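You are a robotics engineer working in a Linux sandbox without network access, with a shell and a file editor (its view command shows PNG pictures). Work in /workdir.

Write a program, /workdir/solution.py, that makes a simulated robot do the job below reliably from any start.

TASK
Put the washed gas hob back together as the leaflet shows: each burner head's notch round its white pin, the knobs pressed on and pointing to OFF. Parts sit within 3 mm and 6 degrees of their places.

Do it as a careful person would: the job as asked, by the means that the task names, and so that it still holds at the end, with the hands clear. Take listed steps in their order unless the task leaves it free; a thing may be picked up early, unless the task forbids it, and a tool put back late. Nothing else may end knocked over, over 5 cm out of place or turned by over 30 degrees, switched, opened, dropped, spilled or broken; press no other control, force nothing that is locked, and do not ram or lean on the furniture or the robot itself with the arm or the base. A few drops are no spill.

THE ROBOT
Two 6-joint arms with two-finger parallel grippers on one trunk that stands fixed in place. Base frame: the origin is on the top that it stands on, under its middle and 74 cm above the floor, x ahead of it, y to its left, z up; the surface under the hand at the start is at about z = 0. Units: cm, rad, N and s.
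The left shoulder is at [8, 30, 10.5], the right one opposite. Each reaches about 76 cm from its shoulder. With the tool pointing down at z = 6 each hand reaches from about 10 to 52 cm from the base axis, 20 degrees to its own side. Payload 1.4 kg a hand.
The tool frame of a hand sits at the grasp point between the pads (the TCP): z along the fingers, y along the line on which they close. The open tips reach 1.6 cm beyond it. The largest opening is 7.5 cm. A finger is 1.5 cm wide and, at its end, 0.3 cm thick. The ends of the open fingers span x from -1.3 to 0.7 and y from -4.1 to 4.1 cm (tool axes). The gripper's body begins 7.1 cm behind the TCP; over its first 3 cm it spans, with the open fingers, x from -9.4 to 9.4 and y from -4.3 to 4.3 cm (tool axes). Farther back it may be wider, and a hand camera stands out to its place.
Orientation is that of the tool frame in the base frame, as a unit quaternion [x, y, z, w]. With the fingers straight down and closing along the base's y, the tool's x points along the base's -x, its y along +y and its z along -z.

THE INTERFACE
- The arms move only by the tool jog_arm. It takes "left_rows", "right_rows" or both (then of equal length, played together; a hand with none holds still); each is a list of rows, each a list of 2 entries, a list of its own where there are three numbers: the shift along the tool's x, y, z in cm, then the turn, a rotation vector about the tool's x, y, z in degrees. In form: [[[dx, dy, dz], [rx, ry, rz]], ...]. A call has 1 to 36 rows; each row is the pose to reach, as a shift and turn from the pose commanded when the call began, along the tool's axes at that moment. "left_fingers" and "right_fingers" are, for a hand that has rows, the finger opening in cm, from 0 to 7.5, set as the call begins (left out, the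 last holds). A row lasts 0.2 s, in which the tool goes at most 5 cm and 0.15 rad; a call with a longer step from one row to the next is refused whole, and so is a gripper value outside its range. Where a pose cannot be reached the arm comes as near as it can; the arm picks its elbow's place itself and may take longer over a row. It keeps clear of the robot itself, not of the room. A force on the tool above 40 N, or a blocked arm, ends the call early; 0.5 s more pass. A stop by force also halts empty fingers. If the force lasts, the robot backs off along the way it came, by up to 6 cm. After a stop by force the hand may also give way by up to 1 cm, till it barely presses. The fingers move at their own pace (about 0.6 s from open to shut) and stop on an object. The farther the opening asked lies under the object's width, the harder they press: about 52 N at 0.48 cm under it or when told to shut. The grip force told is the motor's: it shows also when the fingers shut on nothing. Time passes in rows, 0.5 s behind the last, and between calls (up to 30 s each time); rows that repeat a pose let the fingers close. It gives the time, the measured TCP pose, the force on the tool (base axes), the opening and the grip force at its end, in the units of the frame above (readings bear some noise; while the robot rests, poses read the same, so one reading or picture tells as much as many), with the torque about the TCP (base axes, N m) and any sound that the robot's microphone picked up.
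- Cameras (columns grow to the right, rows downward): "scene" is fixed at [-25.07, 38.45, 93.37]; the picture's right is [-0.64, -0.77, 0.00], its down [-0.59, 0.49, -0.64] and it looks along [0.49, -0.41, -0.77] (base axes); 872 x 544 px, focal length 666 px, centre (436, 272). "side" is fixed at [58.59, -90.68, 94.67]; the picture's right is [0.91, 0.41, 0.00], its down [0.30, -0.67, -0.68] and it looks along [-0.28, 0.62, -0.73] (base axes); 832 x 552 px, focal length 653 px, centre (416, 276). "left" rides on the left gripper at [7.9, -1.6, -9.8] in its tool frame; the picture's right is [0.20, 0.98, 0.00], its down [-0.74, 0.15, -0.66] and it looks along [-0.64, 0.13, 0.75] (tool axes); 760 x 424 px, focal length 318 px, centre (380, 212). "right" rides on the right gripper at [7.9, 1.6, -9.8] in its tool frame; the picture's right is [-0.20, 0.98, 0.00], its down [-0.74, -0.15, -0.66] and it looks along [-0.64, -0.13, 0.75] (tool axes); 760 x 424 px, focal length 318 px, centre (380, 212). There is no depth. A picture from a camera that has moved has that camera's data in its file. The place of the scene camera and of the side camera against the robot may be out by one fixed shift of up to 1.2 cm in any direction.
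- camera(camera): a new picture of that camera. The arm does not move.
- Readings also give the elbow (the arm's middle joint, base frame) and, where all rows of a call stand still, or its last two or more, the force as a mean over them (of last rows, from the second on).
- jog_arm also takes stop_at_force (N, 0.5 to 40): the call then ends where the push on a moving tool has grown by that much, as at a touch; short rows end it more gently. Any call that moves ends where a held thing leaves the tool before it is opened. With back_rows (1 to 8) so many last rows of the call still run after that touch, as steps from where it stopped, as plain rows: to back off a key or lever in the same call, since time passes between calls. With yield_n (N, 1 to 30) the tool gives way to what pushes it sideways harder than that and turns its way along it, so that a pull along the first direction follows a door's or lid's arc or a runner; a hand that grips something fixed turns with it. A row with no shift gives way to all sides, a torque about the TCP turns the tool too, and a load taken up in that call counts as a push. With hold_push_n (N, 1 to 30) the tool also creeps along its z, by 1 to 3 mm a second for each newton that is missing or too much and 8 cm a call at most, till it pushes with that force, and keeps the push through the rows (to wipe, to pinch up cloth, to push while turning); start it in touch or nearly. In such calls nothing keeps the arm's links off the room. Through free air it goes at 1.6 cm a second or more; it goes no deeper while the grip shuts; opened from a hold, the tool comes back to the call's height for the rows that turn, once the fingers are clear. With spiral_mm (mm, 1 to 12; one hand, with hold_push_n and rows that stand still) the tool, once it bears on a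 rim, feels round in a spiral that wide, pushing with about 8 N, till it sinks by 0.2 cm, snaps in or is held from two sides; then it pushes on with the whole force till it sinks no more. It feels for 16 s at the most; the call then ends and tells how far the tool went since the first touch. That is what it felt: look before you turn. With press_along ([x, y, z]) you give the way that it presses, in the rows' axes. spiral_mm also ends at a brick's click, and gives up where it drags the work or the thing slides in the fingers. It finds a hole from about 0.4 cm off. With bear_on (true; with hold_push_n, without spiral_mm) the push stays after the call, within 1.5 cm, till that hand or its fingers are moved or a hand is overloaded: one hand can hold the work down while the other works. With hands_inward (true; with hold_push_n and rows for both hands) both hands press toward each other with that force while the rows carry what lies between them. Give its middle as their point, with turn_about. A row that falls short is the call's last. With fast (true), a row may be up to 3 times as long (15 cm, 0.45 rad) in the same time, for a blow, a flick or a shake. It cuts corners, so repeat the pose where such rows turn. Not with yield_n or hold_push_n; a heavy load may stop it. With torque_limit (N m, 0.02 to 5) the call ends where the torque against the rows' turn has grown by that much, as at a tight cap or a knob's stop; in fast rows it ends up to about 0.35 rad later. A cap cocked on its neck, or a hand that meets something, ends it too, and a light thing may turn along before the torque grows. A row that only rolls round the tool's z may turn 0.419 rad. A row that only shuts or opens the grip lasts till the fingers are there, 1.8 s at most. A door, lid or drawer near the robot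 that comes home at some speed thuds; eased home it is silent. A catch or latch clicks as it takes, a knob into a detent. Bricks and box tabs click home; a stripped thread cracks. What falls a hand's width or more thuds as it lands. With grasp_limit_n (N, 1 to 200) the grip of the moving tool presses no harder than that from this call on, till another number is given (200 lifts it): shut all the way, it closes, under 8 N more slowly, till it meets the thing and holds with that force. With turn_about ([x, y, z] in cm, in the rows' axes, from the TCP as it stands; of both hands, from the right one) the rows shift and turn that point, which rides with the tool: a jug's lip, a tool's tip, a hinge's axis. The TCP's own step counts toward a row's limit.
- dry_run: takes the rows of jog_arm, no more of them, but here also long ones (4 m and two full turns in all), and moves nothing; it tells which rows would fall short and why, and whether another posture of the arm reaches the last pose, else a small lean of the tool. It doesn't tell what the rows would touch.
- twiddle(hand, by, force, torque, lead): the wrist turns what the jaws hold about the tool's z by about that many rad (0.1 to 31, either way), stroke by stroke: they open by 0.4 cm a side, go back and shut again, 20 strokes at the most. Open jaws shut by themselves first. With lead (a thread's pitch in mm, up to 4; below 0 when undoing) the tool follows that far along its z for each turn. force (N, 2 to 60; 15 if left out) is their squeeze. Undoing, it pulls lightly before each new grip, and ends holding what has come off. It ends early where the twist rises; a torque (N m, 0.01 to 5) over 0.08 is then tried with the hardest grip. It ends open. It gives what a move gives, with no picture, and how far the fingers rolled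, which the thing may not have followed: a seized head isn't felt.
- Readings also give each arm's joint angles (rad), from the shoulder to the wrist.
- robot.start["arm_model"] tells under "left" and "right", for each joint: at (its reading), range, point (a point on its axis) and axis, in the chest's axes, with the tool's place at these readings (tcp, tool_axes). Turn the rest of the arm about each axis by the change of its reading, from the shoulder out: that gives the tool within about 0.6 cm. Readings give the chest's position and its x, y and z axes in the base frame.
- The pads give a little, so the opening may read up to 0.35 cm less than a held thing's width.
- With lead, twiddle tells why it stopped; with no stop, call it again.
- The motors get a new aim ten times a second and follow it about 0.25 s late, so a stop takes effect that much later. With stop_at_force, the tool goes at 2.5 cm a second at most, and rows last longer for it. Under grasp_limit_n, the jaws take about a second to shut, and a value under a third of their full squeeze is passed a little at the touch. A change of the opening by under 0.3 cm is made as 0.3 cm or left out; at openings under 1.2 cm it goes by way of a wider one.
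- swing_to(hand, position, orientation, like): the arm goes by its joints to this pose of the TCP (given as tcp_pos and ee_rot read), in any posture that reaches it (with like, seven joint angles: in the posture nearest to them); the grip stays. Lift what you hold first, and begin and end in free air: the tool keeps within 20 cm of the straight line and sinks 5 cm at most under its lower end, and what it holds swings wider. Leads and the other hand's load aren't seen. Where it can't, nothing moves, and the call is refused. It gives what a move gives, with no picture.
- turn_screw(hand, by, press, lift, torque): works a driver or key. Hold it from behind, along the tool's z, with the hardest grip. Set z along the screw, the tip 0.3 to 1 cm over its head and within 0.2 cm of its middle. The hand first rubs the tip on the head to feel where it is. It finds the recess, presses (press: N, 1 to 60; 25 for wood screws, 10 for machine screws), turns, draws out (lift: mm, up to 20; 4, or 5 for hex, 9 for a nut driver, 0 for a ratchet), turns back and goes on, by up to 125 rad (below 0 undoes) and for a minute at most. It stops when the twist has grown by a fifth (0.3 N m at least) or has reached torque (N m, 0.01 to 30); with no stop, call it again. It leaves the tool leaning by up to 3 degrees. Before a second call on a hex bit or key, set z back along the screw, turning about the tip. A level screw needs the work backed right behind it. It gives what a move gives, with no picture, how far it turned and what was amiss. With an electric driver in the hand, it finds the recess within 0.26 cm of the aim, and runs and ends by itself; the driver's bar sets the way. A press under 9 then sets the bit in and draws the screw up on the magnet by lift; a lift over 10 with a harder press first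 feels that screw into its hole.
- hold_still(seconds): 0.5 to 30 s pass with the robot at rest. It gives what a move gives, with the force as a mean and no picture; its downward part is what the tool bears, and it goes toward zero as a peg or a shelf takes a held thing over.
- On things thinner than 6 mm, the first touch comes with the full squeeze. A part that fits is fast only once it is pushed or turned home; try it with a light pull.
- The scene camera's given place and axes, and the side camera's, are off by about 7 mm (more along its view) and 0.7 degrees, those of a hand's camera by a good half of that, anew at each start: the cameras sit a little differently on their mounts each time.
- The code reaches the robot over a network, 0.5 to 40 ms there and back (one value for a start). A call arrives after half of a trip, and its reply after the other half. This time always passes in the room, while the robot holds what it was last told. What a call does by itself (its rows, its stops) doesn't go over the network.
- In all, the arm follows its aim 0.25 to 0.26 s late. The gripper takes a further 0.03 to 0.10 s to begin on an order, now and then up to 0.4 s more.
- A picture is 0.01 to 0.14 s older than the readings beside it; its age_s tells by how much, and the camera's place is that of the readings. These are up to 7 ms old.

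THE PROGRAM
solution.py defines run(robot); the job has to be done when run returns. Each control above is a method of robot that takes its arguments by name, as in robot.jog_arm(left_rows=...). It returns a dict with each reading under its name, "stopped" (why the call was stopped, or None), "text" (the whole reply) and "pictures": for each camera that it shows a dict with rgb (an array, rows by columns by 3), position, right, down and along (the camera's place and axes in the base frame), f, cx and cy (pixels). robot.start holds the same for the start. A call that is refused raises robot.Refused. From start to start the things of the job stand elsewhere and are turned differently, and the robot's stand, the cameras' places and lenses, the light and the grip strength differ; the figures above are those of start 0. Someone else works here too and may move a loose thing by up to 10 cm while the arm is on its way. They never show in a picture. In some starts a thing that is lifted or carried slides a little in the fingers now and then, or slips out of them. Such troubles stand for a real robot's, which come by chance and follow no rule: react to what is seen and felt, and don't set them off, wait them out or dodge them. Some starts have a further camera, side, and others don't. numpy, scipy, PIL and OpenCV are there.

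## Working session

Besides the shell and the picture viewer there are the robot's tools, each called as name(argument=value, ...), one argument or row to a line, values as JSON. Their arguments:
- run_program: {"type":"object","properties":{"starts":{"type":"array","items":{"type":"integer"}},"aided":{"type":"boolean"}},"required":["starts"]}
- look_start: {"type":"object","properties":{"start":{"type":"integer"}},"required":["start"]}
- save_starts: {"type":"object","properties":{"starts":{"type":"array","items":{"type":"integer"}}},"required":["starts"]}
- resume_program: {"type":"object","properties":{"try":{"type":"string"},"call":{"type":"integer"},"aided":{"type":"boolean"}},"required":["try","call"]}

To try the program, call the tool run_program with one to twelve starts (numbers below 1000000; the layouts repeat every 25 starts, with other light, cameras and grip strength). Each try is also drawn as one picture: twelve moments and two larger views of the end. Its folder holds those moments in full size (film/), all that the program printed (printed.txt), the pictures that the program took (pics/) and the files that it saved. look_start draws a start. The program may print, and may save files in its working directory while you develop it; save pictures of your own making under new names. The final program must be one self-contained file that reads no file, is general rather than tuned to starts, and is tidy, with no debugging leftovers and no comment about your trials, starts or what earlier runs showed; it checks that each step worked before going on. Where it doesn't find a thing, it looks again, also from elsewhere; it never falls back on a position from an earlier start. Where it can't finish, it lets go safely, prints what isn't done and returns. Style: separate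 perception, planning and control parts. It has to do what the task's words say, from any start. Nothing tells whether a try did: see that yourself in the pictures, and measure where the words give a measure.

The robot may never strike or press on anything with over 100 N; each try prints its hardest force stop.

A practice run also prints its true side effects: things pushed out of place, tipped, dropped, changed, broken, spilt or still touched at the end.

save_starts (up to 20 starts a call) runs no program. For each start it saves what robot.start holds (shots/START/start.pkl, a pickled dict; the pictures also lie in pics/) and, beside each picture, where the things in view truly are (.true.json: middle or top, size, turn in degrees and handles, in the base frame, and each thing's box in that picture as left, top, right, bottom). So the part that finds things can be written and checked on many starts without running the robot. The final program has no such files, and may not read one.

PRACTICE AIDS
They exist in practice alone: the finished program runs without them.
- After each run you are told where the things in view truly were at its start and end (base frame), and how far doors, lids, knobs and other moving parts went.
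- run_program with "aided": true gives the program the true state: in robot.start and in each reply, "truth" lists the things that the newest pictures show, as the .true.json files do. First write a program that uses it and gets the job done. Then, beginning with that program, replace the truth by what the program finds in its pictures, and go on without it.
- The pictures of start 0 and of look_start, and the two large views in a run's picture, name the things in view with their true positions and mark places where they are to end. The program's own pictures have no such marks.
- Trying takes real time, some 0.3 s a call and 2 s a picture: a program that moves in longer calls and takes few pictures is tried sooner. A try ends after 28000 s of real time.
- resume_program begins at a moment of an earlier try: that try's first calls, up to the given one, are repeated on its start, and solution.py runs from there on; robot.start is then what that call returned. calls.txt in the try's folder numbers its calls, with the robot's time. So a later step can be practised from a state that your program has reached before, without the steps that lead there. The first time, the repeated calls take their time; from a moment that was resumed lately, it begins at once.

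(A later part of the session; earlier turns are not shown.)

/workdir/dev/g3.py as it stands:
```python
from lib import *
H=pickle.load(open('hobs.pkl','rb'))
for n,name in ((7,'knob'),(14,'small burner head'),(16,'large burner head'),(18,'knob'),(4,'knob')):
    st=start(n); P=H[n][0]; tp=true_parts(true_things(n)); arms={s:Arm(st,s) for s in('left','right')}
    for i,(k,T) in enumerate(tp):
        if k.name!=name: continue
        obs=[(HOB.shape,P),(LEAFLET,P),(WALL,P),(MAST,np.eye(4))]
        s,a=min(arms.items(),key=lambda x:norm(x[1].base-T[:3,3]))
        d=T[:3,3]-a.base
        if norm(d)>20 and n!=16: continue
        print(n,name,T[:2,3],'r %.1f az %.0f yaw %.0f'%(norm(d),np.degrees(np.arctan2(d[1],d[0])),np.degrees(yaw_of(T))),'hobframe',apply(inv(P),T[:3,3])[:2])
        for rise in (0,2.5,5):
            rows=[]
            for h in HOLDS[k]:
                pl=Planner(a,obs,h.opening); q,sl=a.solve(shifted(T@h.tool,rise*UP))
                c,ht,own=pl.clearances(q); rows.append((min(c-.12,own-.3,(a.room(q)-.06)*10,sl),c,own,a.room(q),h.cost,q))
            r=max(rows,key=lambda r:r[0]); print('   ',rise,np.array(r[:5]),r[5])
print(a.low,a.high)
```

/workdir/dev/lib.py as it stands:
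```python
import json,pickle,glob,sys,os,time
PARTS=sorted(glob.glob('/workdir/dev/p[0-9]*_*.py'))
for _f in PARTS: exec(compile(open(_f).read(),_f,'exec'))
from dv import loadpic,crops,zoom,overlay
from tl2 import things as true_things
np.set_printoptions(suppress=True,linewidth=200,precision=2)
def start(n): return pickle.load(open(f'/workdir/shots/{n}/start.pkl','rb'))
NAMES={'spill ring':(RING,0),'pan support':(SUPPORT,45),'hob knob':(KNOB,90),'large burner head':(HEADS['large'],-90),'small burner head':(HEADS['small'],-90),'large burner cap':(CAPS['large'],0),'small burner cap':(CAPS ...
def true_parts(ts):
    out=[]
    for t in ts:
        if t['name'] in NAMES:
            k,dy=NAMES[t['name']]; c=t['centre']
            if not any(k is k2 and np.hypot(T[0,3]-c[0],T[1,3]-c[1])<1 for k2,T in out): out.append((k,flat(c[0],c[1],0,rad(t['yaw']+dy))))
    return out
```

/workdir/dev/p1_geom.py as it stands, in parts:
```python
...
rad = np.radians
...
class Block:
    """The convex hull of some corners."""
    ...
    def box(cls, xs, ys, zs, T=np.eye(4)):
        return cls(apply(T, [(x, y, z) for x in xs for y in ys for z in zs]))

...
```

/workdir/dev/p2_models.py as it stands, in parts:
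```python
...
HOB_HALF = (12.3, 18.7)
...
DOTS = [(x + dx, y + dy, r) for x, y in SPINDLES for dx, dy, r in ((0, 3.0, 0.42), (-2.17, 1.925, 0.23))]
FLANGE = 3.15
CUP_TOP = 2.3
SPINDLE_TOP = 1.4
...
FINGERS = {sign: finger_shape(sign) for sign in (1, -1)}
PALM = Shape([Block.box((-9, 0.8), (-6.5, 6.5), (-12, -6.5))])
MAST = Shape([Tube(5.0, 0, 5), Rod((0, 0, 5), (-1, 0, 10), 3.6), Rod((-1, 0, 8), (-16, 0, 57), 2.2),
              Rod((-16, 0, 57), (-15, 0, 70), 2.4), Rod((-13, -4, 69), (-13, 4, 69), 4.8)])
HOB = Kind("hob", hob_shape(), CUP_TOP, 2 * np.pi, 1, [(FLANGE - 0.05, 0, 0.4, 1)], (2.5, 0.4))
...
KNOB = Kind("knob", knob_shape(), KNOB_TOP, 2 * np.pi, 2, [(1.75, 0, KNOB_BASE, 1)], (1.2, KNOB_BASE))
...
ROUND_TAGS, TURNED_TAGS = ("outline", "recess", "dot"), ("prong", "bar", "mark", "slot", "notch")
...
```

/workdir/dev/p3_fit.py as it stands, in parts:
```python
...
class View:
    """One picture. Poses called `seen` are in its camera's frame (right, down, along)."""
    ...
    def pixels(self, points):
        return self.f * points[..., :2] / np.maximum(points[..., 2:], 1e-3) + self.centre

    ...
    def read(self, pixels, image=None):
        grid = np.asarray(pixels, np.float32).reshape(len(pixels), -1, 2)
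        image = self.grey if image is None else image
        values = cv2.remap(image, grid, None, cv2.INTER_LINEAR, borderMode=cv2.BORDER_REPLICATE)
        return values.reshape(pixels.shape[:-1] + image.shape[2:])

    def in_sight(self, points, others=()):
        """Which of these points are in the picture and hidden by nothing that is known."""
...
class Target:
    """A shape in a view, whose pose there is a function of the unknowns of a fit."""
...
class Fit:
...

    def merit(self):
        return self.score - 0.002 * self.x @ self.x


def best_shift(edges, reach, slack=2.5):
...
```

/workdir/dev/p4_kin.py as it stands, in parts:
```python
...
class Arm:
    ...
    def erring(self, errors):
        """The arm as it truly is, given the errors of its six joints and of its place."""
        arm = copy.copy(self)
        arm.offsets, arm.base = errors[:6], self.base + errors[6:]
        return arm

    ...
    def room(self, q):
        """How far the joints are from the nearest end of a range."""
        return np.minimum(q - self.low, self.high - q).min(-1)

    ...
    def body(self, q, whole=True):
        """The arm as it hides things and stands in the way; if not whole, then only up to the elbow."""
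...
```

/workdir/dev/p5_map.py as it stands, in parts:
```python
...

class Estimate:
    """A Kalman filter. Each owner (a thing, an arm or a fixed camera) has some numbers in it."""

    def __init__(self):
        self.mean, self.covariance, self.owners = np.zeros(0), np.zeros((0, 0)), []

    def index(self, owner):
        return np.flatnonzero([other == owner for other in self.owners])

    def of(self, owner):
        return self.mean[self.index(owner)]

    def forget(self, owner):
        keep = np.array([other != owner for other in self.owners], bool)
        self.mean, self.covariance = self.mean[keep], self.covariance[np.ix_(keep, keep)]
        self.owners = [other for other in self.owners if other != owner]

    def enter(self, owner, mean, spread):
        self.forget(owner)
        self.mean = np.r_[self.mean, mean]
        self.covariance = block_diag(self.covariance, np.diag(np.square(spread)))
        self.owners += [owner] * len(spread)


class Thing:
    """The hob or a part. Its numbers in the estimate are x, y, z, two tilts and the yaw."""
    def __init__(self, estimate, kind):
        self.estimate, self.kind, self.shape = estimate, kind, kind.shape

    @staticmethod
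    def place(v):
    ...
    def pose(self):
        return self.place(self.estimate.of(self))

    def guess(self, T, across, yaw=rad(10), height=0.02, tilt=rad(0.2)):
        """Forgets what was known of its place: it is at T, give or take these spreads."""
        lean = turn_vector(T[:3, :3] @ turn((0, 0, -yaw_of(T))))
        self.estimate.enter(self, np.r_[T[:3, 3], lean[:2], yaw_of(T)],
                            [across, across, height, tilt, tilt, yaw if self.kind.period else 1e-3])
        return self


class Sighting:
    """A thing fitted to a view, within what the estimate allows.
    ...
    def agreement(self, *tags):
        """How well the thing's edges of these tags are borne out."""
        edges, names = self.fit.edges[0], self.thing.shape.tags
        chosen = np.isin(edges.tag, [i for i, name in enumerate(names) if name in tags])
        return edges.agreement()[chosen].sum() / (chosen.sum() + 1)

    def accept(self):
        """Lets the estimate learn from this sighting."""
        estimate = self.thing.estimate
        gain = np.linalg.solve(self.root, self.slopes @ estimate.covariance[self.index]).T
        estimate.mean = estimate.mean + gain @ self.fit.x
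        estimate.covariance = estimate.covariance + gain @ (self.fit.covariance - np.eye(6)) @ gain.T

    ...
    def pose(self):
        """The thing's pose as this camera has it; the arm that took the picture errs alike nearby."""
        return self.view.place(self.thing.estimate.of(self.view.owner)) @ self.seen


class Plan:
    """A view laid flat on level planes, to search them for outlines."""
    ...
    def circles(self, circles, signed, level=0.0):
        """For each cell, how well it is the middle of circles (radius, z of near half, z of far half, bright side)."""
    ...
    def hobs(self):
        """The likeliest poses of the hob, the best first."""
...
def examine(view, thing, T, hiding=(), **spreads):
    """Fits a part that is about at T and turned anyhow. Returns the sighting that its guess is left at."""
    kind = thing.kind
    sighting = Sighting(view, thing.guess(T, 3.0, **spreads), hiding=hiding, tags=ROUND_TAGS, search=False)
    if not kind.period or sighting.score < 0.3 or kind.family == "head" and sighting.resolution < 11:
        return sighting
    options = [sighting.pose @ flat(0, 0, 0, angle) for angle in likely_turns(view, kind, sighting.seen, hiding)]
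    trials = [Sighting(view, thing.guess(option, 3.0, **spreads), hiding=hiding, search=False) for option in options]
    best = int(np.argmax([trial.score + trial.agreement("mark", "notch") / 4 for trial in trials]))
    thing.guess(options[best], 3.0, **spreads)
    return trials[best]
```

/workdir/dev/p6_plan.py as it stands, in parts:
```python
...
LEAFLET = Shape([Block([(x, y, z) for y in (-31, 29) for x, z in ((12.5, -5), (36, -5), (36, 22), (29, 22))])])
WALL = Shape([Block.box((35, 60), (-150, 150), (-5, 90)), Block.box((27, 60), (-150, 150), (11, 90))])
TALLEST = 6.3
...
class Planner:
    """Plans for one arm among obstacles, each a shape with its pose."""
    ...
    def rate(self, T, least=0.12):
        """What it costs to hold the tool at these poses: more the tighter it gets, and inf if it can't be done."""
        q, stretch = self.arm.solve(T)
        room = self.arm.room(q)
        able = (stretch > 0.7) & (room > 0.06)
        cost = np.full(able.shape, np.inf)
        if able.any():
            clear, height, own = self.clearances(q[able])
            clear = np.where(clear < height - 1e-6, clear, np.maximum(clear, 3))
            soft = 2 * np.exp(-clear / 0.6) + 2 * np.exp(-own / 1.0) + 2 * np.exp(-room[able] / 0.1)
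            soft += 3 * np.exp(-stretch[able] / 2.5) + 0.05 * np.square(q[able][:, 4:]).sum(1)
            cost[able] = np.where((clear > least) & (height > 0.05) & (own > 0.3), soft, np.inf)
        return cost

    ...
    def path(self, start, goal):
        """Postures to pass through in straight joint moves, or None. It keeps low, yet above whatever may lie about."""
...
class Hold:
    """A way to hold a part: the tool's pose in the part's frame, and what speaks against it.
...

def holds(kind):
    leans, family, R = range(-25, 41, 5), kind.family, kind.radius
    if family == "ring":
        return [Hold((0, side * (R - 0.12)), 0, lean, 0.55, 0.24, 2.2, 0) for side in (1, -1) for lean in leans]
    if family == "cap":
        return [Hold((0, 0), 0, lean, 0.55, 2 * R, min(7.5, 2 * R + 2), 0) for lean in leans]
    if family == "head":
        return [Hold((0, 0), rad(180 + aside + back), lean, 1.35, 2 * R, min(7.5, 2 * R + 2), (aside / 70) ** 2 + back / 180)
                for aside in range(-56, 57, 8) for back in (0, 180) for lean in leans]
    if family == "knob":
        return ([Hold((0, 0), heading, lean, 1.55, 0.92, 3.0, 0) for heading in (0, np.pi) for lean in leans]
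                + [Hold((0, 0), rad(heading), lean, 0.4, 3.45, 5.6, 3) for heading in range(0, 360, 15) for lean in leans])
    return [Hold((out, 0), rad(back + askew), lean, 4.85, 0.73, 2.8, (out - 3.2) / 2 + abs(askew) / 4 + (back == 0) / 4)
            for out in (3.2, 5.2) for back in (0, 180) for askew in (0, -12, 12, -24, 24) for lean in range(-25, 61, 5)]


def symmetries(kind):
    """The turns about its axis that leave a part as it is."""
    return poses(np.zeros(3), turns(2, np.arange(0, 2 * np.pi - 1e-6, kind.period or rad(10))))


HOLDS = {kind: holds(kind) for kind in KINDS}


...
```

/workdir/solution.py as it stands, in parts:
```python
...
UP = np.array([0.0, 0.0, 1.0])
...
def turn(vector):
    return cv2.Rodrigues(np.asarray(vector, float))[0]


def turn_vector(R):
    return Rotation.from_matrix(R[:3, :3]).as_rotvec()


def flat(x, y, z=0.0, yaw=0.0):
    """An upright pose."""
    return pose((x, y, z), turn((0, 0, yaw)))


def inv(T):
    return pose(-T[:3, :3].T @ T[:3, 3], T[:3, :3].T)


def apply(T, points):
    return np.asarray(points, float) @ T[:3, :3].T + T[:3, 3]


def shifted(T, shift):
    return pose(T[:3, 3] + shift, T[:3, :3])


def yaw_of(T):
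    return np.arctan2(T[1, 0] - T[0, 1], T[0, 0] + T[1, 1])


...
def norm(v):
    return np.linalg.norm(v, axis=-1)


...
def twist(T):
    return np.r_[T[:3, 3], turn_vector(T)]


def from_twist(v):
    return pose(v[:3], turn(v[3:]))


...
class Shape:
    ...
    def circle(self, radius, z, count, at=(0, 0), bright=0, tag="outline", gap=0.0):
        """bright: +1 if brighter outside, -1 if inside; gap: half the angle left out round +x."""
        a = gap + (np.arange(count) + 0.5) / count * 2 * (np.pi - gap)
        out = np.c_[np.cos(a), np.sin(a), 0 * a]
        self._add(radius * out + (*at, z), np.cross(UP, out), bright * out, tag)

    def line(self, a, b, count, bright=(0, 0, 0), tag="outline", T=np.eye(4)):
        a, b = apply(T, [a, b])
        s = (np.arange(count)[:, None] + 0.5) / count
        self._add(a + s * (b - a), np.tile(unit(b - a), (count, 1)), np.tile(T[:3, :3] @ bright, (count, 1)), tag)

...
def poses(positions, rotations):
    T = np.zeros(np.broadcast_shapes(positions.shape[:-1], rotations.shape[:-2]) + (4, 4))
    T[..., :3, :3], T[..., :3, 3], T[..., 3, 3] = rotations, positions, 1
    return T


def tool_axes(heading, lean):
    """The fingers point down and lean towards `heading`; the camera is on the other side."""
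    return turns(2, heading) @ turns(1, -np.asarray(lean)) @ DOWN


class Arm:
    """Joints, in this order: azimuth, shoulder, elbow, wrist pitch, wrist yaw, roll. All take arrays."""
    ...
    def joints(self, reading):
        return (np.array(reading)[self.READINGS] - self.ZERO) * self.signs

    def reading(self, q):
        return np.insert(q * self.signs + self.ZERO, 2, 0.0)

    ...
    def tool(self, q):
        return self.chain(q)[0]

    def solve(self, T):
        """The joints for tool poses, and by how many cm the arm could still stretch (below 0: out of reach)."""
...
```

```bash
cd /workdir/dev; python3 - <<'E'
s=open('p6_plan.py').read()
s=s.replace("Block.box((35, 60), (-150, 150), (-5, 90)), Block.box((27, 60), (-150, 150), (11, 90))","Block.box((35.8, 60), (-150, 150), (-5, 90)), Block.box((33.5, 60), (-150, 150), (9, 13))")
s=s.replace("(own > 0.3), soft","(own > -1.2), soft")
a=s.index("def holds(kind):"); b=s.index("def symmetries")
s=s[:a]+'''def holds(kind):
    """All ways to hold a kind of part. The dearer ones open less, or take it higher, for where there is little room."""
    leans, family, R = range(-30, 41, 5), kind.family, kind.radius
    if family == "ring":
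        return [Hold((0, side * (R - 0.12)), 0, lean, 0.55, 0.24, 2.2, 0) for side in (1, -1) for lean in leans]
    if family == "cap":
        return [Hold((0, 0), 0, lean, 0.55, 2 * R, min(7.5, 2 * R + gap), cost)
                for gap, cost in ((2, 0), (0.9, 1.5)) for lean in leans]
    if family == "head":
        return [Hold((0, 0), rad(180 + aside + back), lean, tip, 2 * R, min(7.5, 2 * R + gap),
                     cost + (aside / 70) ** 2 + back / 180)
                for gap, tip, cost in ((2, 1.35, 0), (0.9, 1.75, 2)) for aside in range(-56, 57, 8) for back in (0, 180)
                for lean in leans]
    if family == "knob":
        ways = ((0, 1.55, 3.0, 0), (0, 1.95, 1.9, 1.5), (0.7, 1.95, 1.9, 3), (-0.7, 1.95, 1.9, 3))
        return ([Hold((along, 0), heading, lean, tip, 0.92, opening, cost)
                 for along, tip, opening, cost in ways for heading in (0, np.pi) for lean in leans]
                + [Hold((0, 0), rad(heading), lean, 0.4, 3.45, 5.2, 3) for heading in range(0, 360, 15) for lean in leans])
    return [Hold((out, 0), rad(back + askew), lean, 4.85, 0.73, 2.8, (out - 3.2) / 2 + abs(askew) / 4 + (back == 0) / 4)
            for out in (3.2, 5.2) for back in (0, 180) for askew in (0, -12, 12, -24, 24) for lean in range(-25, 61, 5)]


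'''+s[b:]
open('p6_plan.py','w').write(s)
E
python3 g2.py | grep '\[' | sed 's/ [a-z][a-z]:[0-9.]*//g'; python3 g3.py
```

```text
0 [kk:5.2/2.6] [kk:5.1/3.8] 2.2s
1 [kk:7.1/2.6] 1.7s
2 [kk:5.9/4.7] 1.8s
3 [kk:4.9/2.6] 1.9s
4 [kk:9.0/6.1] 2.5s
5 [ps:4.7/4.4] 2.0s
8 [ps:4.2/4.2] 2.5s
9 [sc:4.4/1.1] [kk:4.1/0.1] 2.7s
11 [sh:4.3/1.7] [kk:4.3/0.1] 2.0s
12 [kk:4.3/0.3] 2.3s
13 [lh:inf/2.3] [kk:5.1/4.0] 2.2s
14 [sh:7.1/6.5] [kk:4.7/1.8] 2.0s
16 [sh:inf/3.5] [ps:11.3/10.8] 2.0s
17 [ps:11.2/10.7] [sh:4.2/0.5] [ps:4.9/2.5] 1.7s
18 [ps:5.4/4.8] [kk:5.3/4.9] 1.7s
19 [kk:4.4/1.2] 1.9s
20 [kk:4.6/0.6] 1.8s
21 [kk:5.9/4.1] 2.1s
7 knob [ 6.5 14.4] r 15.6 az -88 yaw 122 hobframe [-31.74  40.5 ]
    0 [1.49 1.95 1.79 0.43 3.51] [-1.36  0.01  0.7   1.1  -0.09 -0.34]
    2.5 [2.8  2.92 3.5  0.54 3.03] [-1.62 -0.43  0.9   1.   -0.14  0.96]
    5 [3.58 5.42 3.88 0.43 3.03] [-1.62 -0.45  0.81  1.11 -0.14  0.96]
7 knob [ 24.2 -33.6] r 18.6 az -11 yaw 75 hobframe [-14.15  -7.54]
    0 [0.46 0.58 4.9  0.52 4.15] [-0.79 -0.02  0.8   1.01  0.37  1.  ]
    2.5 [0.64 0.76 5.08 0.39 4.56] [-0.84 -0.    0.73  1.15  0.43  0.93]
    5 [1.89 2.01 5.14 0.25 3.8 ] [-0.41 -0.29  0.67  1.28  0.52 -1.75]
14 small burner head [ 16.4 -30.4] r 10.4 az -2 yaw 130 hobframe [-16.83  -4.41]
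    0 [0.05 0.17 0.51 0.44 2.3 ] [-0.43 -0.33  0.95  1.09  0.1   0.57]
    2.5 [0.32 0.75 0.62 0.34 0.3 ] [-0.43 -0.36  0.89  1.19  0.1   0.57]
    5 [0.82 1.91 1.12 0.25 2.03] [-0.28 -0.53  0.82  1.28  0.    0.59]
16 large burner head [17.6 37.9] r 14.0 az 34 yaw 78 hobframe [21.09 45.25]
    0 [1.65 1.77 1.97 0.51 3.04] [ 0.67 -0.49  0.98  0.96  0.13 -0.82]
    2.5 [1.93 2.05 2.26 0.44 3.08] [ 0.68 -0.51  0.89  1.09  0.14 -0.95]
    5 [2.97 3.09 3.33 0.37 1.04] [ 0.67 -0.52  0.81  1.16  0.13 -0.82]
18 knob [12.3 45.1] r 16.4 az 67 yaw 115 hobframe [-25.99   6.16]
    0 [1.87 1.99 2.35 0.47 2.01] [ 1.01 -0.56  1.02  0.87  0.36 -0.95]
    2.5 [3.88 4.45 4.18 0.46 3.03] [ 1.37 -0.24  0.73  1.07  0.   -0.64]
    5 [4.01 6.99 4.31 0.46 3.29] [ 1.13 -0.52  0.79  1.07  0.27 -0.84]
18 knob [24.1 30.3] r 18.1 az 1 yaw -25 hobframe [-14.17  -8.62]
    0 [0.02 0.19 0.32 0.57 1.63] [ 0.02 -0.38  0.91  0.8  -0.11  0.44]
    2.5 [0.68 0.8  3.76 0.26 3.8 ] [-0.14  0.15  0.49  1.27  0.1   0.28]
    5 [1.94 2.06 2.34 0.46 3.03] [-0.   -0.37  0.7   1.08 -0.07  0.43]
4 knob [15.1 25.2] r 10.3 az -28 yaw 54 hobframe [-18.2   -8.78]
    0 [-0.32  0.4  -0.02  0.46  3.13] [-0.82 -0.4   1.03  1.01  0.05  0.6 ]
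    2.5 [0.11 2.02 0.41 0.4  3.13] [-0.16 -0.43  0.94  1.14 -0.05 -0.58]
    5 [0.45 2.8  0.75 0.29 3.13] [-0.16 -0.46  0.85  1.25 -0.05 -0.58]
[-3.02 -1.54 -1.54 -1.54 -1.54 -2.06] [2.58 2.06 1.48 1.54 1.54 2.06]
```

```bash
cd /workdir/dev; git init -q . 2>/dev/null; mv p6_plan.py p7_plan.py; cat > p6_scene.py <<'E'
class HandView(View):
    """A picture of a hand's camera, which is placed by the arm's joints."""

    def __init__(self, picture, hand):
        super().__init__(picture)
        self.owner, self.wobble = hand.side, np.r_[[0.08] * 3, [rad(0.25)] * 3]
        self.arm, self.q, self.mount, self.opening = hand.nominal, hand.q, hand.mount, hand.opening

    def place(self, errors):
        return self.arm.erring(errors).tool(self.q) @ self.mount

    def fingers(self, mount):
        return [(shape, inv(mount) @ pose((0, sign * self.opening / 2, 0))) for sign, shape in FINGERS.items()]


def fit_mount(views):
    """Where a hand's camera truly sits in the tool's frame, from the outlines of the fingers; None if they don't show."""
    told = views[0].mount

    def target(view, k):
        return Target(view.pinned(told), view.fingers(told)[k][0], lambda x: view.fingers(told @ from_twist(x))[k][1])

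    targets = [target(view, k) for view in views for k in (0, 1)]
    for each in targets:
        each.view.blockers = []
    fits = [Fit(targets, [0.4] * 3 + [rad(0.3)] * 3, (*start, 0, 0, 0, 0), (10, 6, 3, 2, 2))
            for start in itertools.product((-0.4, 0, 0.4), repeat=2)]
    best = max(fits, key=lambda fit: fit.score)
    return told @ from_twist(best.x) if best.score > 0.6 else None


def measure(view, kind, expected, across, tilt, yaw, hiding=()):
    """Fits a part that is about at `expected` in the camera's frame, give or take these spreads."""
    pinned, turned = view.pinned(inv(expected)), (0, 1, -1) if kind.family == "head" else (0,)
    pitch = kind.shape.slots[1] - kind.shape.slots[0] if kind.family == "head" else 0
    trials = [Sighting(pinned, Thing(Estimate(), kind).guess(flat(0, 0, 0, k * pitch), across, yaw, across, tilt), hiding=hiding)
              for k in turned]
    return max(trials, key=Sighting.merit)


def plausible(sighting):
    """Whether what was fitted looks like that kind of part, in outline and in colour."""
    kind, tone = sighting.thing.kind, sighting.tone()
    low, high = {"head": (0.42, 1.5), "ring": (0, 0.8)}.get(kind.family, (0, 0.55))
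    return (sighting.score > 0.66 and sighting.shown > 0.4 and low < tone.mean() < high and tone.max() < 1.4 * tone.min()
            and (kind is not KNOB or sighting.agreement("mark") > 0.3))


class Scene:
    """All that is known of the table: the hob, the parts that lie about and the parts that are in place."""

    def __init__(self):
        self.estimate, self.hands = Estimate(), {}
        self.hob, self.loose, self.placed = None, [], []

    def add_hand(self, hand):
        self.hands[hand.side] = hand
        self.estimate.enter(hand.side, np.zeros(9), np.r_[rad([0.6, 0.8, 0.8, 3, 2.5, 2.5]), 1.2, 1.0, 0.4])

    def arm(self, hand):
        return hand.nominal.erring(self.estimate.of(hand.side))

    def camera(self, view):
        return view.place(self.estimate.of(view.owner))

    def view(self, name, picture):
        if name in self.hands:
            view = HandView(picture, self.hands[name])
            view.blockers = view.fingers(view.mount) + [(PALM, inv(view.mount))]
        else:
            view = View(picture)
            view.owner = name
            if not len(self.estimate.index(name)):
                self.estimate.enter(name, np.zeros(6), [0.9, 0.9, 1.1] + [rad(0.6)] * 3)
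        world = inv(self.camera(view))
        view.blockers += [(MAST, world)]
        view.blockers += [(self.arm(hand).body(hand.q, whole=side != name), world) for side, hand in self.hands.items()]
        return view

    def things(self, without=None):
        """The shapes on the table with their poses."""
        things = [(part.shape, part.pose) for part in self.loose if part is not without]
        if self.hob and without is not self.hob:
            things += [(HOB.shape, self.hob.pose)] + [(shape, self.hob.pose @ T) for shape, T in self.placed]
        return things

    def hiding(self, view, without=None):
        """What may hide something in a view, with poses in the camera's frame."""
        world, hand = inv(self.camera(view)), self.hands.get(view.owner)
        things = [(shape, world @ T) for shape, T in self.things(without)]
        return things + ([(hand.load.shape, inv(view.mount) @ hand.held)] if hand and hand.load else [])

    def find_hob(self, view):
        for T in Plan(view, self.camera(view), 0.4).hobs():
            hob = Thing(self.estimate, HOB).guess(T, 3.0, rad(4))
            sighting = Sighting(view, hob, search=view.owner in self.hands)
            if sighting.score > 0.68 and sighting.shown > 0.4 and sighting.agreement("cup") > 0.6:
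                sighting.accept()
                self.hob = hob
                return
            self.estimate.forget(hob)

    def sight_hob(self, view, hiding=()):
        """Finds the hob in a view, learning from it how that camera errs. None if it doesn't show well."""
        sighting = Sighting(view, self.hob, self.placed, self.hiding(view, self.hob) + list(hiding))
        if sighting.score < 0.58 or sighting.fit.count < 50 or sighting.surprise > 7:
            return None
        sighting.accept()
        return sighting

    def on_table(self, points):
        """Which of these points are where a loose part can lie: not under the hob, in the leaflet or beyond the wall."""
        x, y, _ = apply(inv(self.hob.pose), points).T
        return (x < WALL_AT - 1) & ((x < -HOB_HALF[0] - 1) | (np.abs(y) > HOB_HALF[1] + 1))

    def search(self, view, kinds):
        """Looks for parts of these kinds all over a view and adds them to the loose ones."""
        camera = self.camera(view)
        plan, hiding = Plan(view, camera, 0.25), self.hiding(view)[len(self.loose):]
        for kind in kinds if plan.grid.size else ():
            peaks = plan.peaks(plan.circles(kind.circles, kind.shape.dark), 0.55, 40)
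            spots = np.array([(*at, kind.height / 2) for _, at in peaks]).reshape(-1, 3)
            for at in spots[self.on_table(spots) & view.in_sight(apply(inv(camera), spots), hiding)][:5]:
                part = Thing(self.estimate, kind)
                sighting = examine(view, part, flat(*at[:2]), hiding)
                self.estimate.forget(part)
                if plausible(sighting):
                    self._note(part, sighting)

    def _note(self, part, sighting):
        """Keeps a find, unless a better one has its place."""
        T = sighting.pose
        part.merit = sighting.score * min(1, sighting.shown / 0.8) ** 0.5 - 0.5 / sighting.resolution
        rivals = [other for other in self.loose
                  if norm((other.pose - T)[:2, 3]) < 0.7 * (other.kind.radius + part.kind.radius)]
        if all(part.merit > other.merit for other in rivals):
            for other in rivals:
                self.remove(other)
            self.loose.append(part.guess(flat(*T[:2, 3], 0, yaw_of(T)), 1.0))

    def remove(self, part):
        self.loose.remove(part)
        self.estimate.forget(part)

    def parts(self, kind, merit=0.0):
        return sorted((part for part in self.loose if part.kind is kind and part.merit > merit), key=lambda part: -part.merit)

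    def sight_part(self, view, part):
        """Finds a loose part from close by, where it was or near it. None if it isn't there."""
        hiding, before = self.hiding(view, part), part.pose
        sighting = Sighting(view, part, hiding=hiding) if part.examined else None
        if not (sighting and plausible(sighting) and sighting.surprise < 4.5):
            sighting = Sighting(view, part.guess(before, 1.0), hiding=hiding, tags=ROUND_TAGS)
            sighting = examine(view, part, flat(*sighting.pose[:2, 3]), hiding)
            if not plausible(sighting):
                part.guess(before, 1.0)
                return None
        sighting.accept()
        part.merit, part.examined = max(part.merit, sighting.score), part.examined or sighting.resolution >= SHARP
        return sighting

    def sight_load(self, view):
        """The pose in the tool's frame of the part that the view's hand holds, or None if it isn't there."""
        hand = self.hands[view.owner]
        for across, angle in ((0.15, rad(2.5)), (0.5, rad(12))):
            sighting = measure(view, hand.load, inv(view.mount) @ hand.held, across, angle, angle)
            if sighting.score > 0.62:
                return view.mount @ sighting.seen
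        return None

    def is_bare(self, view, at, radius):
        """Whether the view shows bare table all over this circle; None if it doesn't show the circle."""
        grid = np.stack(np.meshgrid(*[np.arange(-radius, radius, 0.4)] * 2, [0.0]), -1)[:, :, 0]
        within = norm(grid) < radius
        points = apply(inv(self.camera(view)), grid + (*at[:2], 0))
        if view.in_sight(points[within], self.hiding(view)).mean() < 0.97 or view.f / points[..., 2].max() < 3:
            return None
        colours = np.log(view.read(view.pixels(points), view.rgb) + 30)
        detail = cv2.GaussianBlur(colours, (0, 0), 0.8) - cv2.GaussianBlur(colours, (0, 0), 3)
        return np.abs(detail[within]).max() < 0.1 and np.ptp(np.median(colours[within], axis=0)) < 0.35


E
python3 - <<'E'
s=open('p5_map.py').read()
s=s.replace('''        self.estimate, self.kind, self.shape = estimate, kind, kind.shape
''','''        self.estimate, self.kind, self.shape = estimate, kind, kind.shape
        self.merit, self.examined = 0.0, False
''')
s=s.replace('''    def accept(self):''','''    def merit(self):
        return self.score + self.agreement("mark", "notch") / 4

    def accept(self):''')
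s=s.replace("[trial.score + trial.agreement(\"mark\", \"notch\") / 4 for trial in trials]","[trial.merit() for trial in trials]")
s=s.replace("sighting.resolution < 11:","sighting.resolution < SHARP:")
s=s.replace('''

class Estimate:''','''
SHARP = 11  # pixels to the cm from which a head's notch and slots can be told apart


class Estimate:''',1)
open('p5_map.py','w').write(s)
s=open('p2_models.py').read()
s=s.replace("FLANGE = 3.15\n","WALL_AT = 35.8\nFLANGE = 3.15\n")
open('p2_models.py','w').write(s)
s=open('p7_plan.py').read()
s=s.replace("Block.box((35.8, 60), (-150, 150), (-5, 90)), Block.box((33.5, 60), (-150, 150), (9, 13))","Block.box((WALL_AT, 60), (-150, 150), (-5, 90)), Block.box((WALL_AT - 2.3, 60), (-150, 150), (9, 13))")
open('p7_plan.py','w').write(s)
E
cat > p8_control.py <<'E'
# ======================================================================================
# Control: one arm with soft joints
# ======================================================================================


class Mishap(Exception):
    """Something went otherwise than planned; the step can be tried again."""


class Hand:
    """Drives one arm by its joints.

    Friction makes each joint stop short of its command by its PLAY, so commands lead the joints by that much.
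    What they miss by besides is learned after each move as their bias.
    """

    PLAY = np.array([6.5, 15, 12, 8.5, 6, 9]) / 1000
    FINEST = np.array([0.6, 0.6, 0.7, 1.2, 1.5, 3]) / 1000
    STEP, TURN = 4.0, 0.14

    def __init__(self, robot, side):
        self.robot, self.side, self.nominal = robot, side, Arm(robot.start, side)
        self.note(robot.start)
        self.mount = inv(self.nominal.tool(self.q)) @ View(robot.start["pictures"][side]).told
        self.aim, self.bias = None, np.zeros(6)
        self.load, self.held = None, None

    def note(self, reply):
        """Takes the readings. The tool's place is given more finely than the joints, so it refines them."""
        q = self.nominal.joints(reply[self.side + "_joint angles"])
        refined = self.nominal.solve(pose(reply[self.side + "_tcp_pos"], self.nominal.tool(q)[:3, :3]))[0]
        self.q = refined if np.abs(refined - q).max() < 0.004 else q
        self.opening, self.force = reply[self.side + "_gripper_width"], np.array(reply[self.side + "_contact_force"])
        return reply

    def sync(self):
        """Commands the pose that the arm has, so that it is known again from where rows count."""
        self.aim = self.q + self.bias
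        T = self.nominal.tool(self.aim)
        try:
            self.note(self.robot.swing_to(hand=self.side, position=T[:3, 3].tolist(), like=self.nominal.reading(self.aim).tolist(),
                                          orientation=Rotation.from_matrix(T[:3, :3]).as_quat().tolist()))
        except self.robot.Refused:
            pass

    def _rows(self, aims):
        origin = inv(self.nominal.tool(self.aim))
        return [[T[:3, 3].tolist(), np.degrees(turn_vector(T)).tolist()] for T in origin @ self.nominal.tool(aims)]

    def _play(self, aims, fingers=None, **options):
        """One call of rows. A call that is stopped leaves the command unknown."""
        options[self.side + "_rows"] = self._rows(aims)
        if fingers is not None:
            options[self.side + "_fingers"] = float(fingers)
        reply = self.note(self.robot.jog_arm(**options))
        self.aim = aims[-1]
        if reply["stopped"]:
            self.sync()
            raise Mishap(f"the {self.side} arm was stopped: {reply['stopped']}")

    def _spaced(self, aims, speed):
        """Rows along straight joint moves through the aims, easing in and out."""
        fine = np.concatenate([np.linspace(a, b, int(np.abs(b - a).max() / 0.02) + 2) for a, b in zip(aims, aims[1:])])
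        T = self.nominal.tool(fine)
        turned = Rotation.from_matrix(np.swapaxes(T[:-1, :3, :3], 1, 2) @ T[1:, :3, :3]).magnitude()
        way = np.r_[0, np.cumsum(np.maximum(norm(np.diff(T[:, :3, 3], axis=0)) / self.STEP, turned / self.TURN) / speed + 1e-9)]
        count = int(np.ceil(way[-1])) + (2 if way[-1] > 0.7 else 0)
        steps = np.minimum(1, np.minimum(np.arange(count) + 1, count - np.arange(count)) / 3 + 0.17)
        marks = np.cumsum(steps) / steps.sum() * way[-1]
        return np.stack([np.interp(marks, way, column) for column in fine.T], 1)

    def follow(self, postures, speed=1.0, fingers=None):
        """Moves through the postures in straight joint moves."""
        if self.aim is None:
            self.sync()
        aims, at, turned_at, lead = [self.aim], self.q, self.q, self.aim - self.q
        sense = np.zeros(6)
        for goal in postures:
            moving = np.abs(goal - at) > self.FINEST
            turned_at = np.where(moving & (np.sign(goal - at) != sense), at, turned_at)
            sense = np.where(moving, np.sign(goal - at), sense)
            lead = np.where(moving, self.bias + sense * self.PLAY, lead)
            aims.append(at + lead)
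            at = np.where(moving, goal, at)
            aims.append(at + lead)
        rows = self._spaced(np.clip(aims, self.nominal.low + 0.004, self.nominal.high - 0.004), speed)
        for chunk in np.array_split(rows, -(-len(rows) // 20)):
            self._play(chunk, fingers)
            fingers = None
        lag = self.aim - self.q
        slid = sense * (self.q - turned_at) > self.FINEST
        self.bias = np.where(slid, lag - sense * self.PLAY, np.clip(self.bias, lag - self.PLAY, lag + self.PLAY))

    def can_follow(self, postures):
        """Asks the robot whether it would let the arm pass through the postures."""
        if self.aim is None:
            self.sync()
        way = np.concatenate([np.linspace(a, b, 5)[1:] for a, b in zip([self.q, *postures], postures)])
        try:
            return "fall short" not in self.robot.dry_run(**{self.side + "_rows": self._rows(way)})["text"]
        except self.robot.Refused:
            return True

    def miss(self, arm, goal, point):
        """By how much a point that rides with the tool is off its place at the goal, and the tool's turn."""
        T = arm.tool(self.q)
        return apply(T, point) - apply(goal, point), norm(turn_vector(inv(goal) @ T))

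    def settle(self, arm, goal, point=(0, 0, 0), across=0.06, height=0.12, tries=5):
        """Corrects till the tool is at the goal. Returns whether it got there."""
        for attempt in range(tries + 1):
            off, turned = self.miss(arm, goal, point)
            if norm(off[:2]) < across and abs(off[2]) < height and turned < rad(0.8):
                return True
            if attempt < tries:
                self.follow([arm.solve(goal)[0]], speed=0.4)
        return False

    def glide(self, arm, goal, speed=0.4):
        """Moves the tool to the goal in a straight line."""
        T = arm.tool(self.q)
        step = twist(inv(T) @ goal)
        count = int(norm(step[:3]) / 1.5) + 1
        self.follow([arm.solve(T @ from_twist(step * (k + 1) / count))[0] for k in range(count)], speed)

    def grip(self, opening):
        if self.aim is None:
            self.sync()
        self._play(np.array([self.aim] * 2), opening)


E
cat > build.py <<'E'
import glob,sys
src=''.join(open(f).read().rstrip('\n')+'\n\n\n' for f in sorted(glob.glob('/workdir/dev/p[0-9]*_*.py')))
src=src.rstrip('\n')+'\n'
for extra in sys.argv[1:]: src+='\n\n'+open('/workdir/dev/'+extra).read()
open('/workdir/solution.py','w').write(src); compile(src,'solution.py','exec'); print(len(src.splitlines()),'lines')
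E
cat > x1.py <<'E'
import pickle,time
np.set_printoptions(suppress=True,linewidth=200,precision=2)
class Rec:
    def __init__(s,robot): s.r=robot; s.start=robot.start; s.Refused=robot.Refused; s.log=[]
    def __getattr__(s,n):
        f=getattr(s.r,n)
        def g(**k):
            r=f(**k); s.log.append((n,k,r)); return r
        return g
def run(robot):
    robot=Rec(robot)
    try: go(robot)
    finally: pickle.dump(robot.log,open('log.pkl','wb'))
def go(robot):
    sc=Scene(); hands={s:Hand(robot,s) for s in('left','right')}
    for h in hands.values(): sc.add_hand(h)
    def look(name):
        r=robot.camera(camera=name)
        for h in hands.values(): h.note(r)
        return sc.view(name,r['pictures'][name])
    for h in hands.values():
        g=np.array([h.q[0],-0.7,0.62,1.35,0,0]); h.follow([g]); print('park',(h.q-g)*1000,h.bias*1000)
        vs=[look(h.side)]; h.grip(3.0); vs.append(look(h.side)); h.grip(7.5)
        m=fit_mount(vs); print(h.side,twist(inv(h.mount)@m)); h.mount=m
    v=look('scene'); sc.find_hob(v); print(twist(sc.hob.pose))
    h=hands['right']; P=sc.hob.pose
    def travel(T):
        arm=sc.arm(h); pl=Planner(arm,sc.things()+[(LEAFLET,P),(WALL,P),(MAST,np.eye(4))])
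        h.follow(pl.path(h.q,arm.solve(T)[0]))
    for at,hd,ln in (((-10,0,13),0,15),((-6,3,10),60,5),((-6,-3,10),-55,5)):
        travel(P@pose(at,tool_axes(rad(hd),rad(ln)))); t=time.time()
        s=sc.sight_hob(look('right')); print(s and (round(s.score,2),round(s.surprise,1)),np.degrees(sc.estimate.of('right')[:6]),sc.estimate.of('right')[6:],round(time.time()-t,1))
    P=sc.hob.pose; rng=np.random.default_rng(0)
    for at,hd,ln in (((3.8,9.5,8),10,10),((3.8,-9.5,8),-30,10),((-8.5,6,7),0,0)):
        G=P@pose(at,tool_axes(rad(hd),rad(ln))); travel(G); arm=sc.arm(h)
        print('arrive',h.miss(arm,G,(0,0,0))[0])
        for k in range(4):
            G=shifted(G,rng.normal(size=3)*[.2,.2,0]-[0,0,0.6]); o=[]
            for i in range(4):
                h.follow([arm.solve(G)[0]],0.4); off=h.miss(arm,G,(0,0,0))[0]; o.append('%.2f/%.2f'%(norm(off[:2]),off[2]))
            print('  ',' '.join(o))
    # touch the hob's top with nearly shut fingers
    h.grip(1.5); G=P@pose((-3,0,2.3),tool_axes(0,0)); travel(shifted(G,3*UP)); arm=sc.arm(h); h.glide(arm,G); h.settle(arm,G)
    for k in range(8):
        G=shifted(G,-0.2*UP); h.follow([arm.solve(G)[0]],0.3); print('touch %.2f'%(G[2,3]-5),h.miss(arm,G,(0,0,0))[0],h.force)
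        if h.miss(arm,G,(0,0,0))[0][2]>0.25: break
    v=look('right'); s=sc.sight_hob(v); print('tcp over hob',(inv(s.seen)@inv(v.mount))[:3,3],s.score)
    h.glide(arm,shifted(G,5*UP))
E
python3 build.py x1.py
```

```text
1537 lines
```

run_program(
  starts=[0],
  aided=true,
)

```text
start 0: the program crashed; ended at 3 s after 3 calls; force stops 0; side effects: none; picture: runs/006_start0/film.png
truly, at the start (base frame, cm): spill ring middle [34.0, 8.6, 0.9], turned -135.0 degrees; large burner head middle [21.4, -14.4, 1.3], turned 97.0 degrees; large burner cap middle [20.4, -22.9, 0.8], turned 177.0 degrees; pan support middle [56.7, 24.8, 3.1], turned 157.0 degrees; spill ring middle [37.2, -48.7, 0.9], turned -81.0 degrees; small burner head middle [18.8, -31.1, 1.3], turned -55.0 degrees; small burner cap middle [19.1, 19.8, 0.8], turned -8.0 degrees; pan support middle [15.1, -63.2, 3.1], turned 94.0 degrees; hob knob middle [48.7, 4.4, 1.5], turned 179.0 degrees; hob knob middle [14.9, -38.9, 1.5], turned 134.0 degrees; new spray plate middle [39.5, 50.5, 0.8], turned -90.0 degrees; hob leaflet middle [63.8, -23.9, 13.3], turned -92.0 degrees; limescaled spray plate middle [28.5, 50.5, 0.8], turned -90.0 degrees; clamping knob middle [18.5, 51.5, 0.9], turned -90.0 degrees; spray head leaflet middle [56.4, 65.5, 13.3], turned -90.0 degrees
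truly, at the end (base frame, cm): spill ring middle [34.0, 8.6, 0.9], turned -135.0 degrees; large burner head middle [21.4, -14.4, 1.3], turned 97.0 degrees; large burner cap middle [20.4, -22.9, 0.8], turned 177.0 degrees; pan support middle [56.7, 24.8, 3.1], turned 157.0 degrees; spill ring middle [37.2, -48.7, 0.9], turned -81.0 degrees; small burner head middle [18.8, -31.1, 1.3], turned -55.0 degrees; small burner cap middle [19.1, 19.8, 0.8], turned -8.0 degrees; pan support middle [15.1, -63.2, 3.1], turned 94.0 degrees; hob knob middle [48.7, 4.4, 1.5], turned 179.0 degrees; hob knob middle [14.9, -38.9, 1.5], turned 134.0 degrees; hob leaflet middle [63.8, -23.9, 13.3], turned -92.0 degrees; clamping knob middle [18.5, 51.5, 0.9], turned -90.0 degrees; limescaled spray plate middle [28.5, 50.5, 0.8], turned -90.0 degrees; new spray plate middle [39.5, 50.5, 0.8], turned -90.0 degrees
park [  7.09  -9.84   5.38 -13.35   2.64   4.7 ] [-7.09  9.84 -5.38 13.35 -2.64 -4.7 ]
Traceback (most recent call last):
  File "solution.py", line 1501, in run
    try: go(robot)
         ~~^^^^^^^
  File "solution.py", line 1512, in go
    vs=[look(h.side)]; h.grip(3.0); vs.append(look(h.side)); h.grip(7.5)
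        ~~~~^^^^^^^^
  File "solution.py", line 1508, in look
    for h in hands.values(): h.note(r)
                             ~~~~~~^^^
  File "solution.py", line 1388, in note
    q = self.nominal.joints(reply[self.side + "_joint angles"])
                            ~~~~~^^^^^^^^^^^^^^^^^^^^^^^^^^^^^
KeyError: 'left_joint angles'
```

```bash
cd /workdir/dev; wc -l p*.py; python3 - <<'E'
s=open('x1.py').read()
s=s.replace("        for h in hands.values(): h.note(r)\n","""        if name in hands: print('  creep',twist(inv(hands[name].nominal.tool(hands[name].q)@M[name])@View(r['pictures'][name]).told)*[10,10,10,1000,1000,1000],list(r)[:9])\n""")
s=s.replace("    def look(name):","    M={s:h.mount for s,h in hands.items()}\n    def look(name):")
open('x1.py','w').write(s)
E
python3 build.py x1.py
```

```text
  223 p1_geom.py
  181 p2_models.py
  198 p3_fit.py
  114 p4_kin.py
  254 p5_map.py
  182 p6_scene.py
  206 p7_plan.py
  131 p8_control.py
 1489 total
1538 lines
```

run_program(
  starts=[0],
  aided=true,
)

```text
start 0: the program ran to its end; ended at 108 s after 86 calls; force stops 0; side effects: none; picture: runs/007_start0/film.png
truly, at the start (base frame, cm): spill ring middle [34.0, 8.6, 0.9], turned -135.0 degrees; large burner head middle [21.4, -14.4, 1.3], turned 97.0 degrees; large burner cap middle [20.4, -22.9, 0.8], turned 177.0 degrees; pan support middle [56.7, 24.8, 3.1], turned 157.0 degrees; spill ring middle [37.2, -48.7, 0.9], turned -81.0 degrees; small burner head middle [18.8, -31.1, 1.3], turned -55.0 degrees; small burner cap middle [19.1, 19.8, 0.8], turned -8.0 degrees; pan support middle [15.1, -63.2, 3.1], turned 94.0 degrees; hob knob middle [48.7, 4.4, 1.5], turned 179.0 degrees; hob knob middle [14.9,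 -38.9, 1.5], turned 134.0 degrees; new spray plate middle [39.5, 50.5, 0.8], turned -90.0 degrees; hob leaflet middle [63.8, -23.9, 13.3], turned -92.0 degrees; limescaled spray plate middle [28.5, 50.5, 0.8], turned -90.0 degrees; clamping knob middle [18.5, 51.5, 0.9], turned -90.0 degrees; spray head leaflet middle [56.4, 65.5, 13.3], turned -90.0 degrees
truly, at the end (base frame, cm): spill ring middle [34.0, 8.6, 0.9], turned -135.0 degrees; large burner head middle [21.4, -14.4, 1.3], turned 97.0 degrees; large burner cap middle [20.4, -22.9, 0.8], turned 177.0 degrees; pan support middle [56.7, 24.8, 3.1], turned 157.0 degrees; spill ring middle [37.2, -48.7, 0.9], turned -81.0 degrees; small burner head middle [18.8, -31.1, 1.3], turned -55.0 degrees; small burner cap middle [19.1, 19.8, 0.8], turned -8.0 degrees; pan support middle [15.1, -63.2, 3.1], turned 94.0 degrees; hob knob middle [48.7, 4.4, 1.5], turned 179.0 degrees; hob knob middle [14.9, -38.9, 1.5], turned 134.0 degrees; clamping knob middle [18.5, 51.5, 0.9], turned -90.0 degrees; limescaled spray plate middle [28.5, 50.5, 0.8], turned -90.0 degrees; hob leaflet middle [63.8, -23.9, 13.3], turned -92.0 degrees; new spray plate middle [39.5, 50.5, 0.8], turned -90.0 degrees
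park [  2.64 -10.24   2.02 -11.58   4.78   4.27] [-2.64 10.24 -2.02 11.58 -4.78 -4.27]
  creep [-0.12  0.51  0.49  0.07 -1.02  0.34] ['stopped', 'text', 'taken', 'truth', 'pictures']
  creep [-0.13  0.43  0.57  0.43 -0.08  0.12] ['stopped', 'text', 'taken', 'truth', 'pictures']
left [ 0.18 -0.37  0.23 -0.    0.    0.  ]
park [ -2.65 -10.66   3.69  -2.83  -0.56 -15.89] [ 0.   10.66 -3.69  2.83  0.56 15.89]
  creep [-0.39  0.41 -0.56  1.08  0.61 -1.33] ['stopped', 'text', 'taken', 'truth', 'pictures']
  creep [-0.3   0.32 -0.48  1.11 -0.66 -1.55] ['stopped', 'text', 'taken', 'truth', 'pictures']
right [ 0.38 -0.23 -0.55  0.01  0.    0.  ]
[ 38.6  -21.42   5.    -0.    -0.     0.  ]
  creep [ 0.16  0.15 -0.13 -0.71 -0.55 -0.18] ['stopped', 'text', 'taken', 'truth', 'pictures']
(np.float64(0.83), np.float64(1.5)) [ 0.11 -0.17 -0.05 -2.91 -1.36 -1.71] [-0.5  -0.   -0.11] 1.0
  creep [-0.23  0.21 -0.49  2.29  1.46 -0.63] ['stopped', 'text', 'taken', 'truth', 'pictures']
(np.float64(0.84), np.float64(0.9)) [ 0.26 -0.01 -0.12 -2.97 -1.5  -1.56] [-0.58 -0.06 -0.09] 1.2
  creep [ 0.53  0.84  0.38  1.   -0.43 -0.78] ['stopped', 'text', 'taken', 'truth', 'pictures']
(np.float64(0.76), np.float64(1.7)) [ 0.16 -0.2  -0.01 -2.87 -1.33 -1.84] [-0.52  0.02 -0.1 ] 0.9
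arrive [ 0.13  0.38 -0.35]
   0.44/0.03 0.31/0.13 0.27/-0.05 0.28/-0.06
   0.33/-0.00 0.25/0.02 0.42/-0.04 0.38/0.15
   0.20/-0.34 0.35/0.29 0.41/-0.22 0.44/0.54
   0.40/-0.29 0.32/-0.05 0.06/-0.09 0.19/0.27
arrive [-0.35 -0.17 -0.16]
   0.23/0.01 0.11/0.03 0.05/-0.02 0.05/-0.13
   0.11/0.13 0.20/-0.27 0.11/0.30 0.08/-0.08
   0.12/-0.20 0.06/-0.06 0.06/0.09 0.37/0.18
   0.24/-0.23 0.33/0.35 0.41/-0.38 0.30/0.33
arrive [-0.02 -0.22  0.04]
   0.15/-0.39 0.10/0.46 0.13/-0.45 0.09/0.49
   0.13/-0.29 0.26/0.25 0.08/-0.18 0.01/0.02
   0.14/0.14 0.05/0.02 0.15/0.00 0.06/0.05
   0.09/-0.18 0.18/0.29 0.16/-0.22 0.14/0.28
touch 2.10 [-0.08  0.02 -0.29] [ 0.3 -0.2  1.6]
touch 1.90 [ 0.02 -0.08  0.04] [-4.4 -1.5 -1.4]
touch 1.70 [-0.03  0.09 -0.21] [4.4 1.  0. ]
touch 1.50 [-0.   -0.02  0.03] [-3.4  0.3 -0.9]
touch 1.30 [-0.02  0.15  0.11] [ 1.9 -0.5  4.5]
touch 1.10 [ 0.03 -0.05  0.35] [3.1 1.7 2.2]
  creep [-0.09  0.42  0.22  1.03  0.06 -1.28] ['stopped', 'text', 'taken', 'truth', 'pictures']
tcp over hob [-3.02  0.03  1.31] 0.7328529643965583
```

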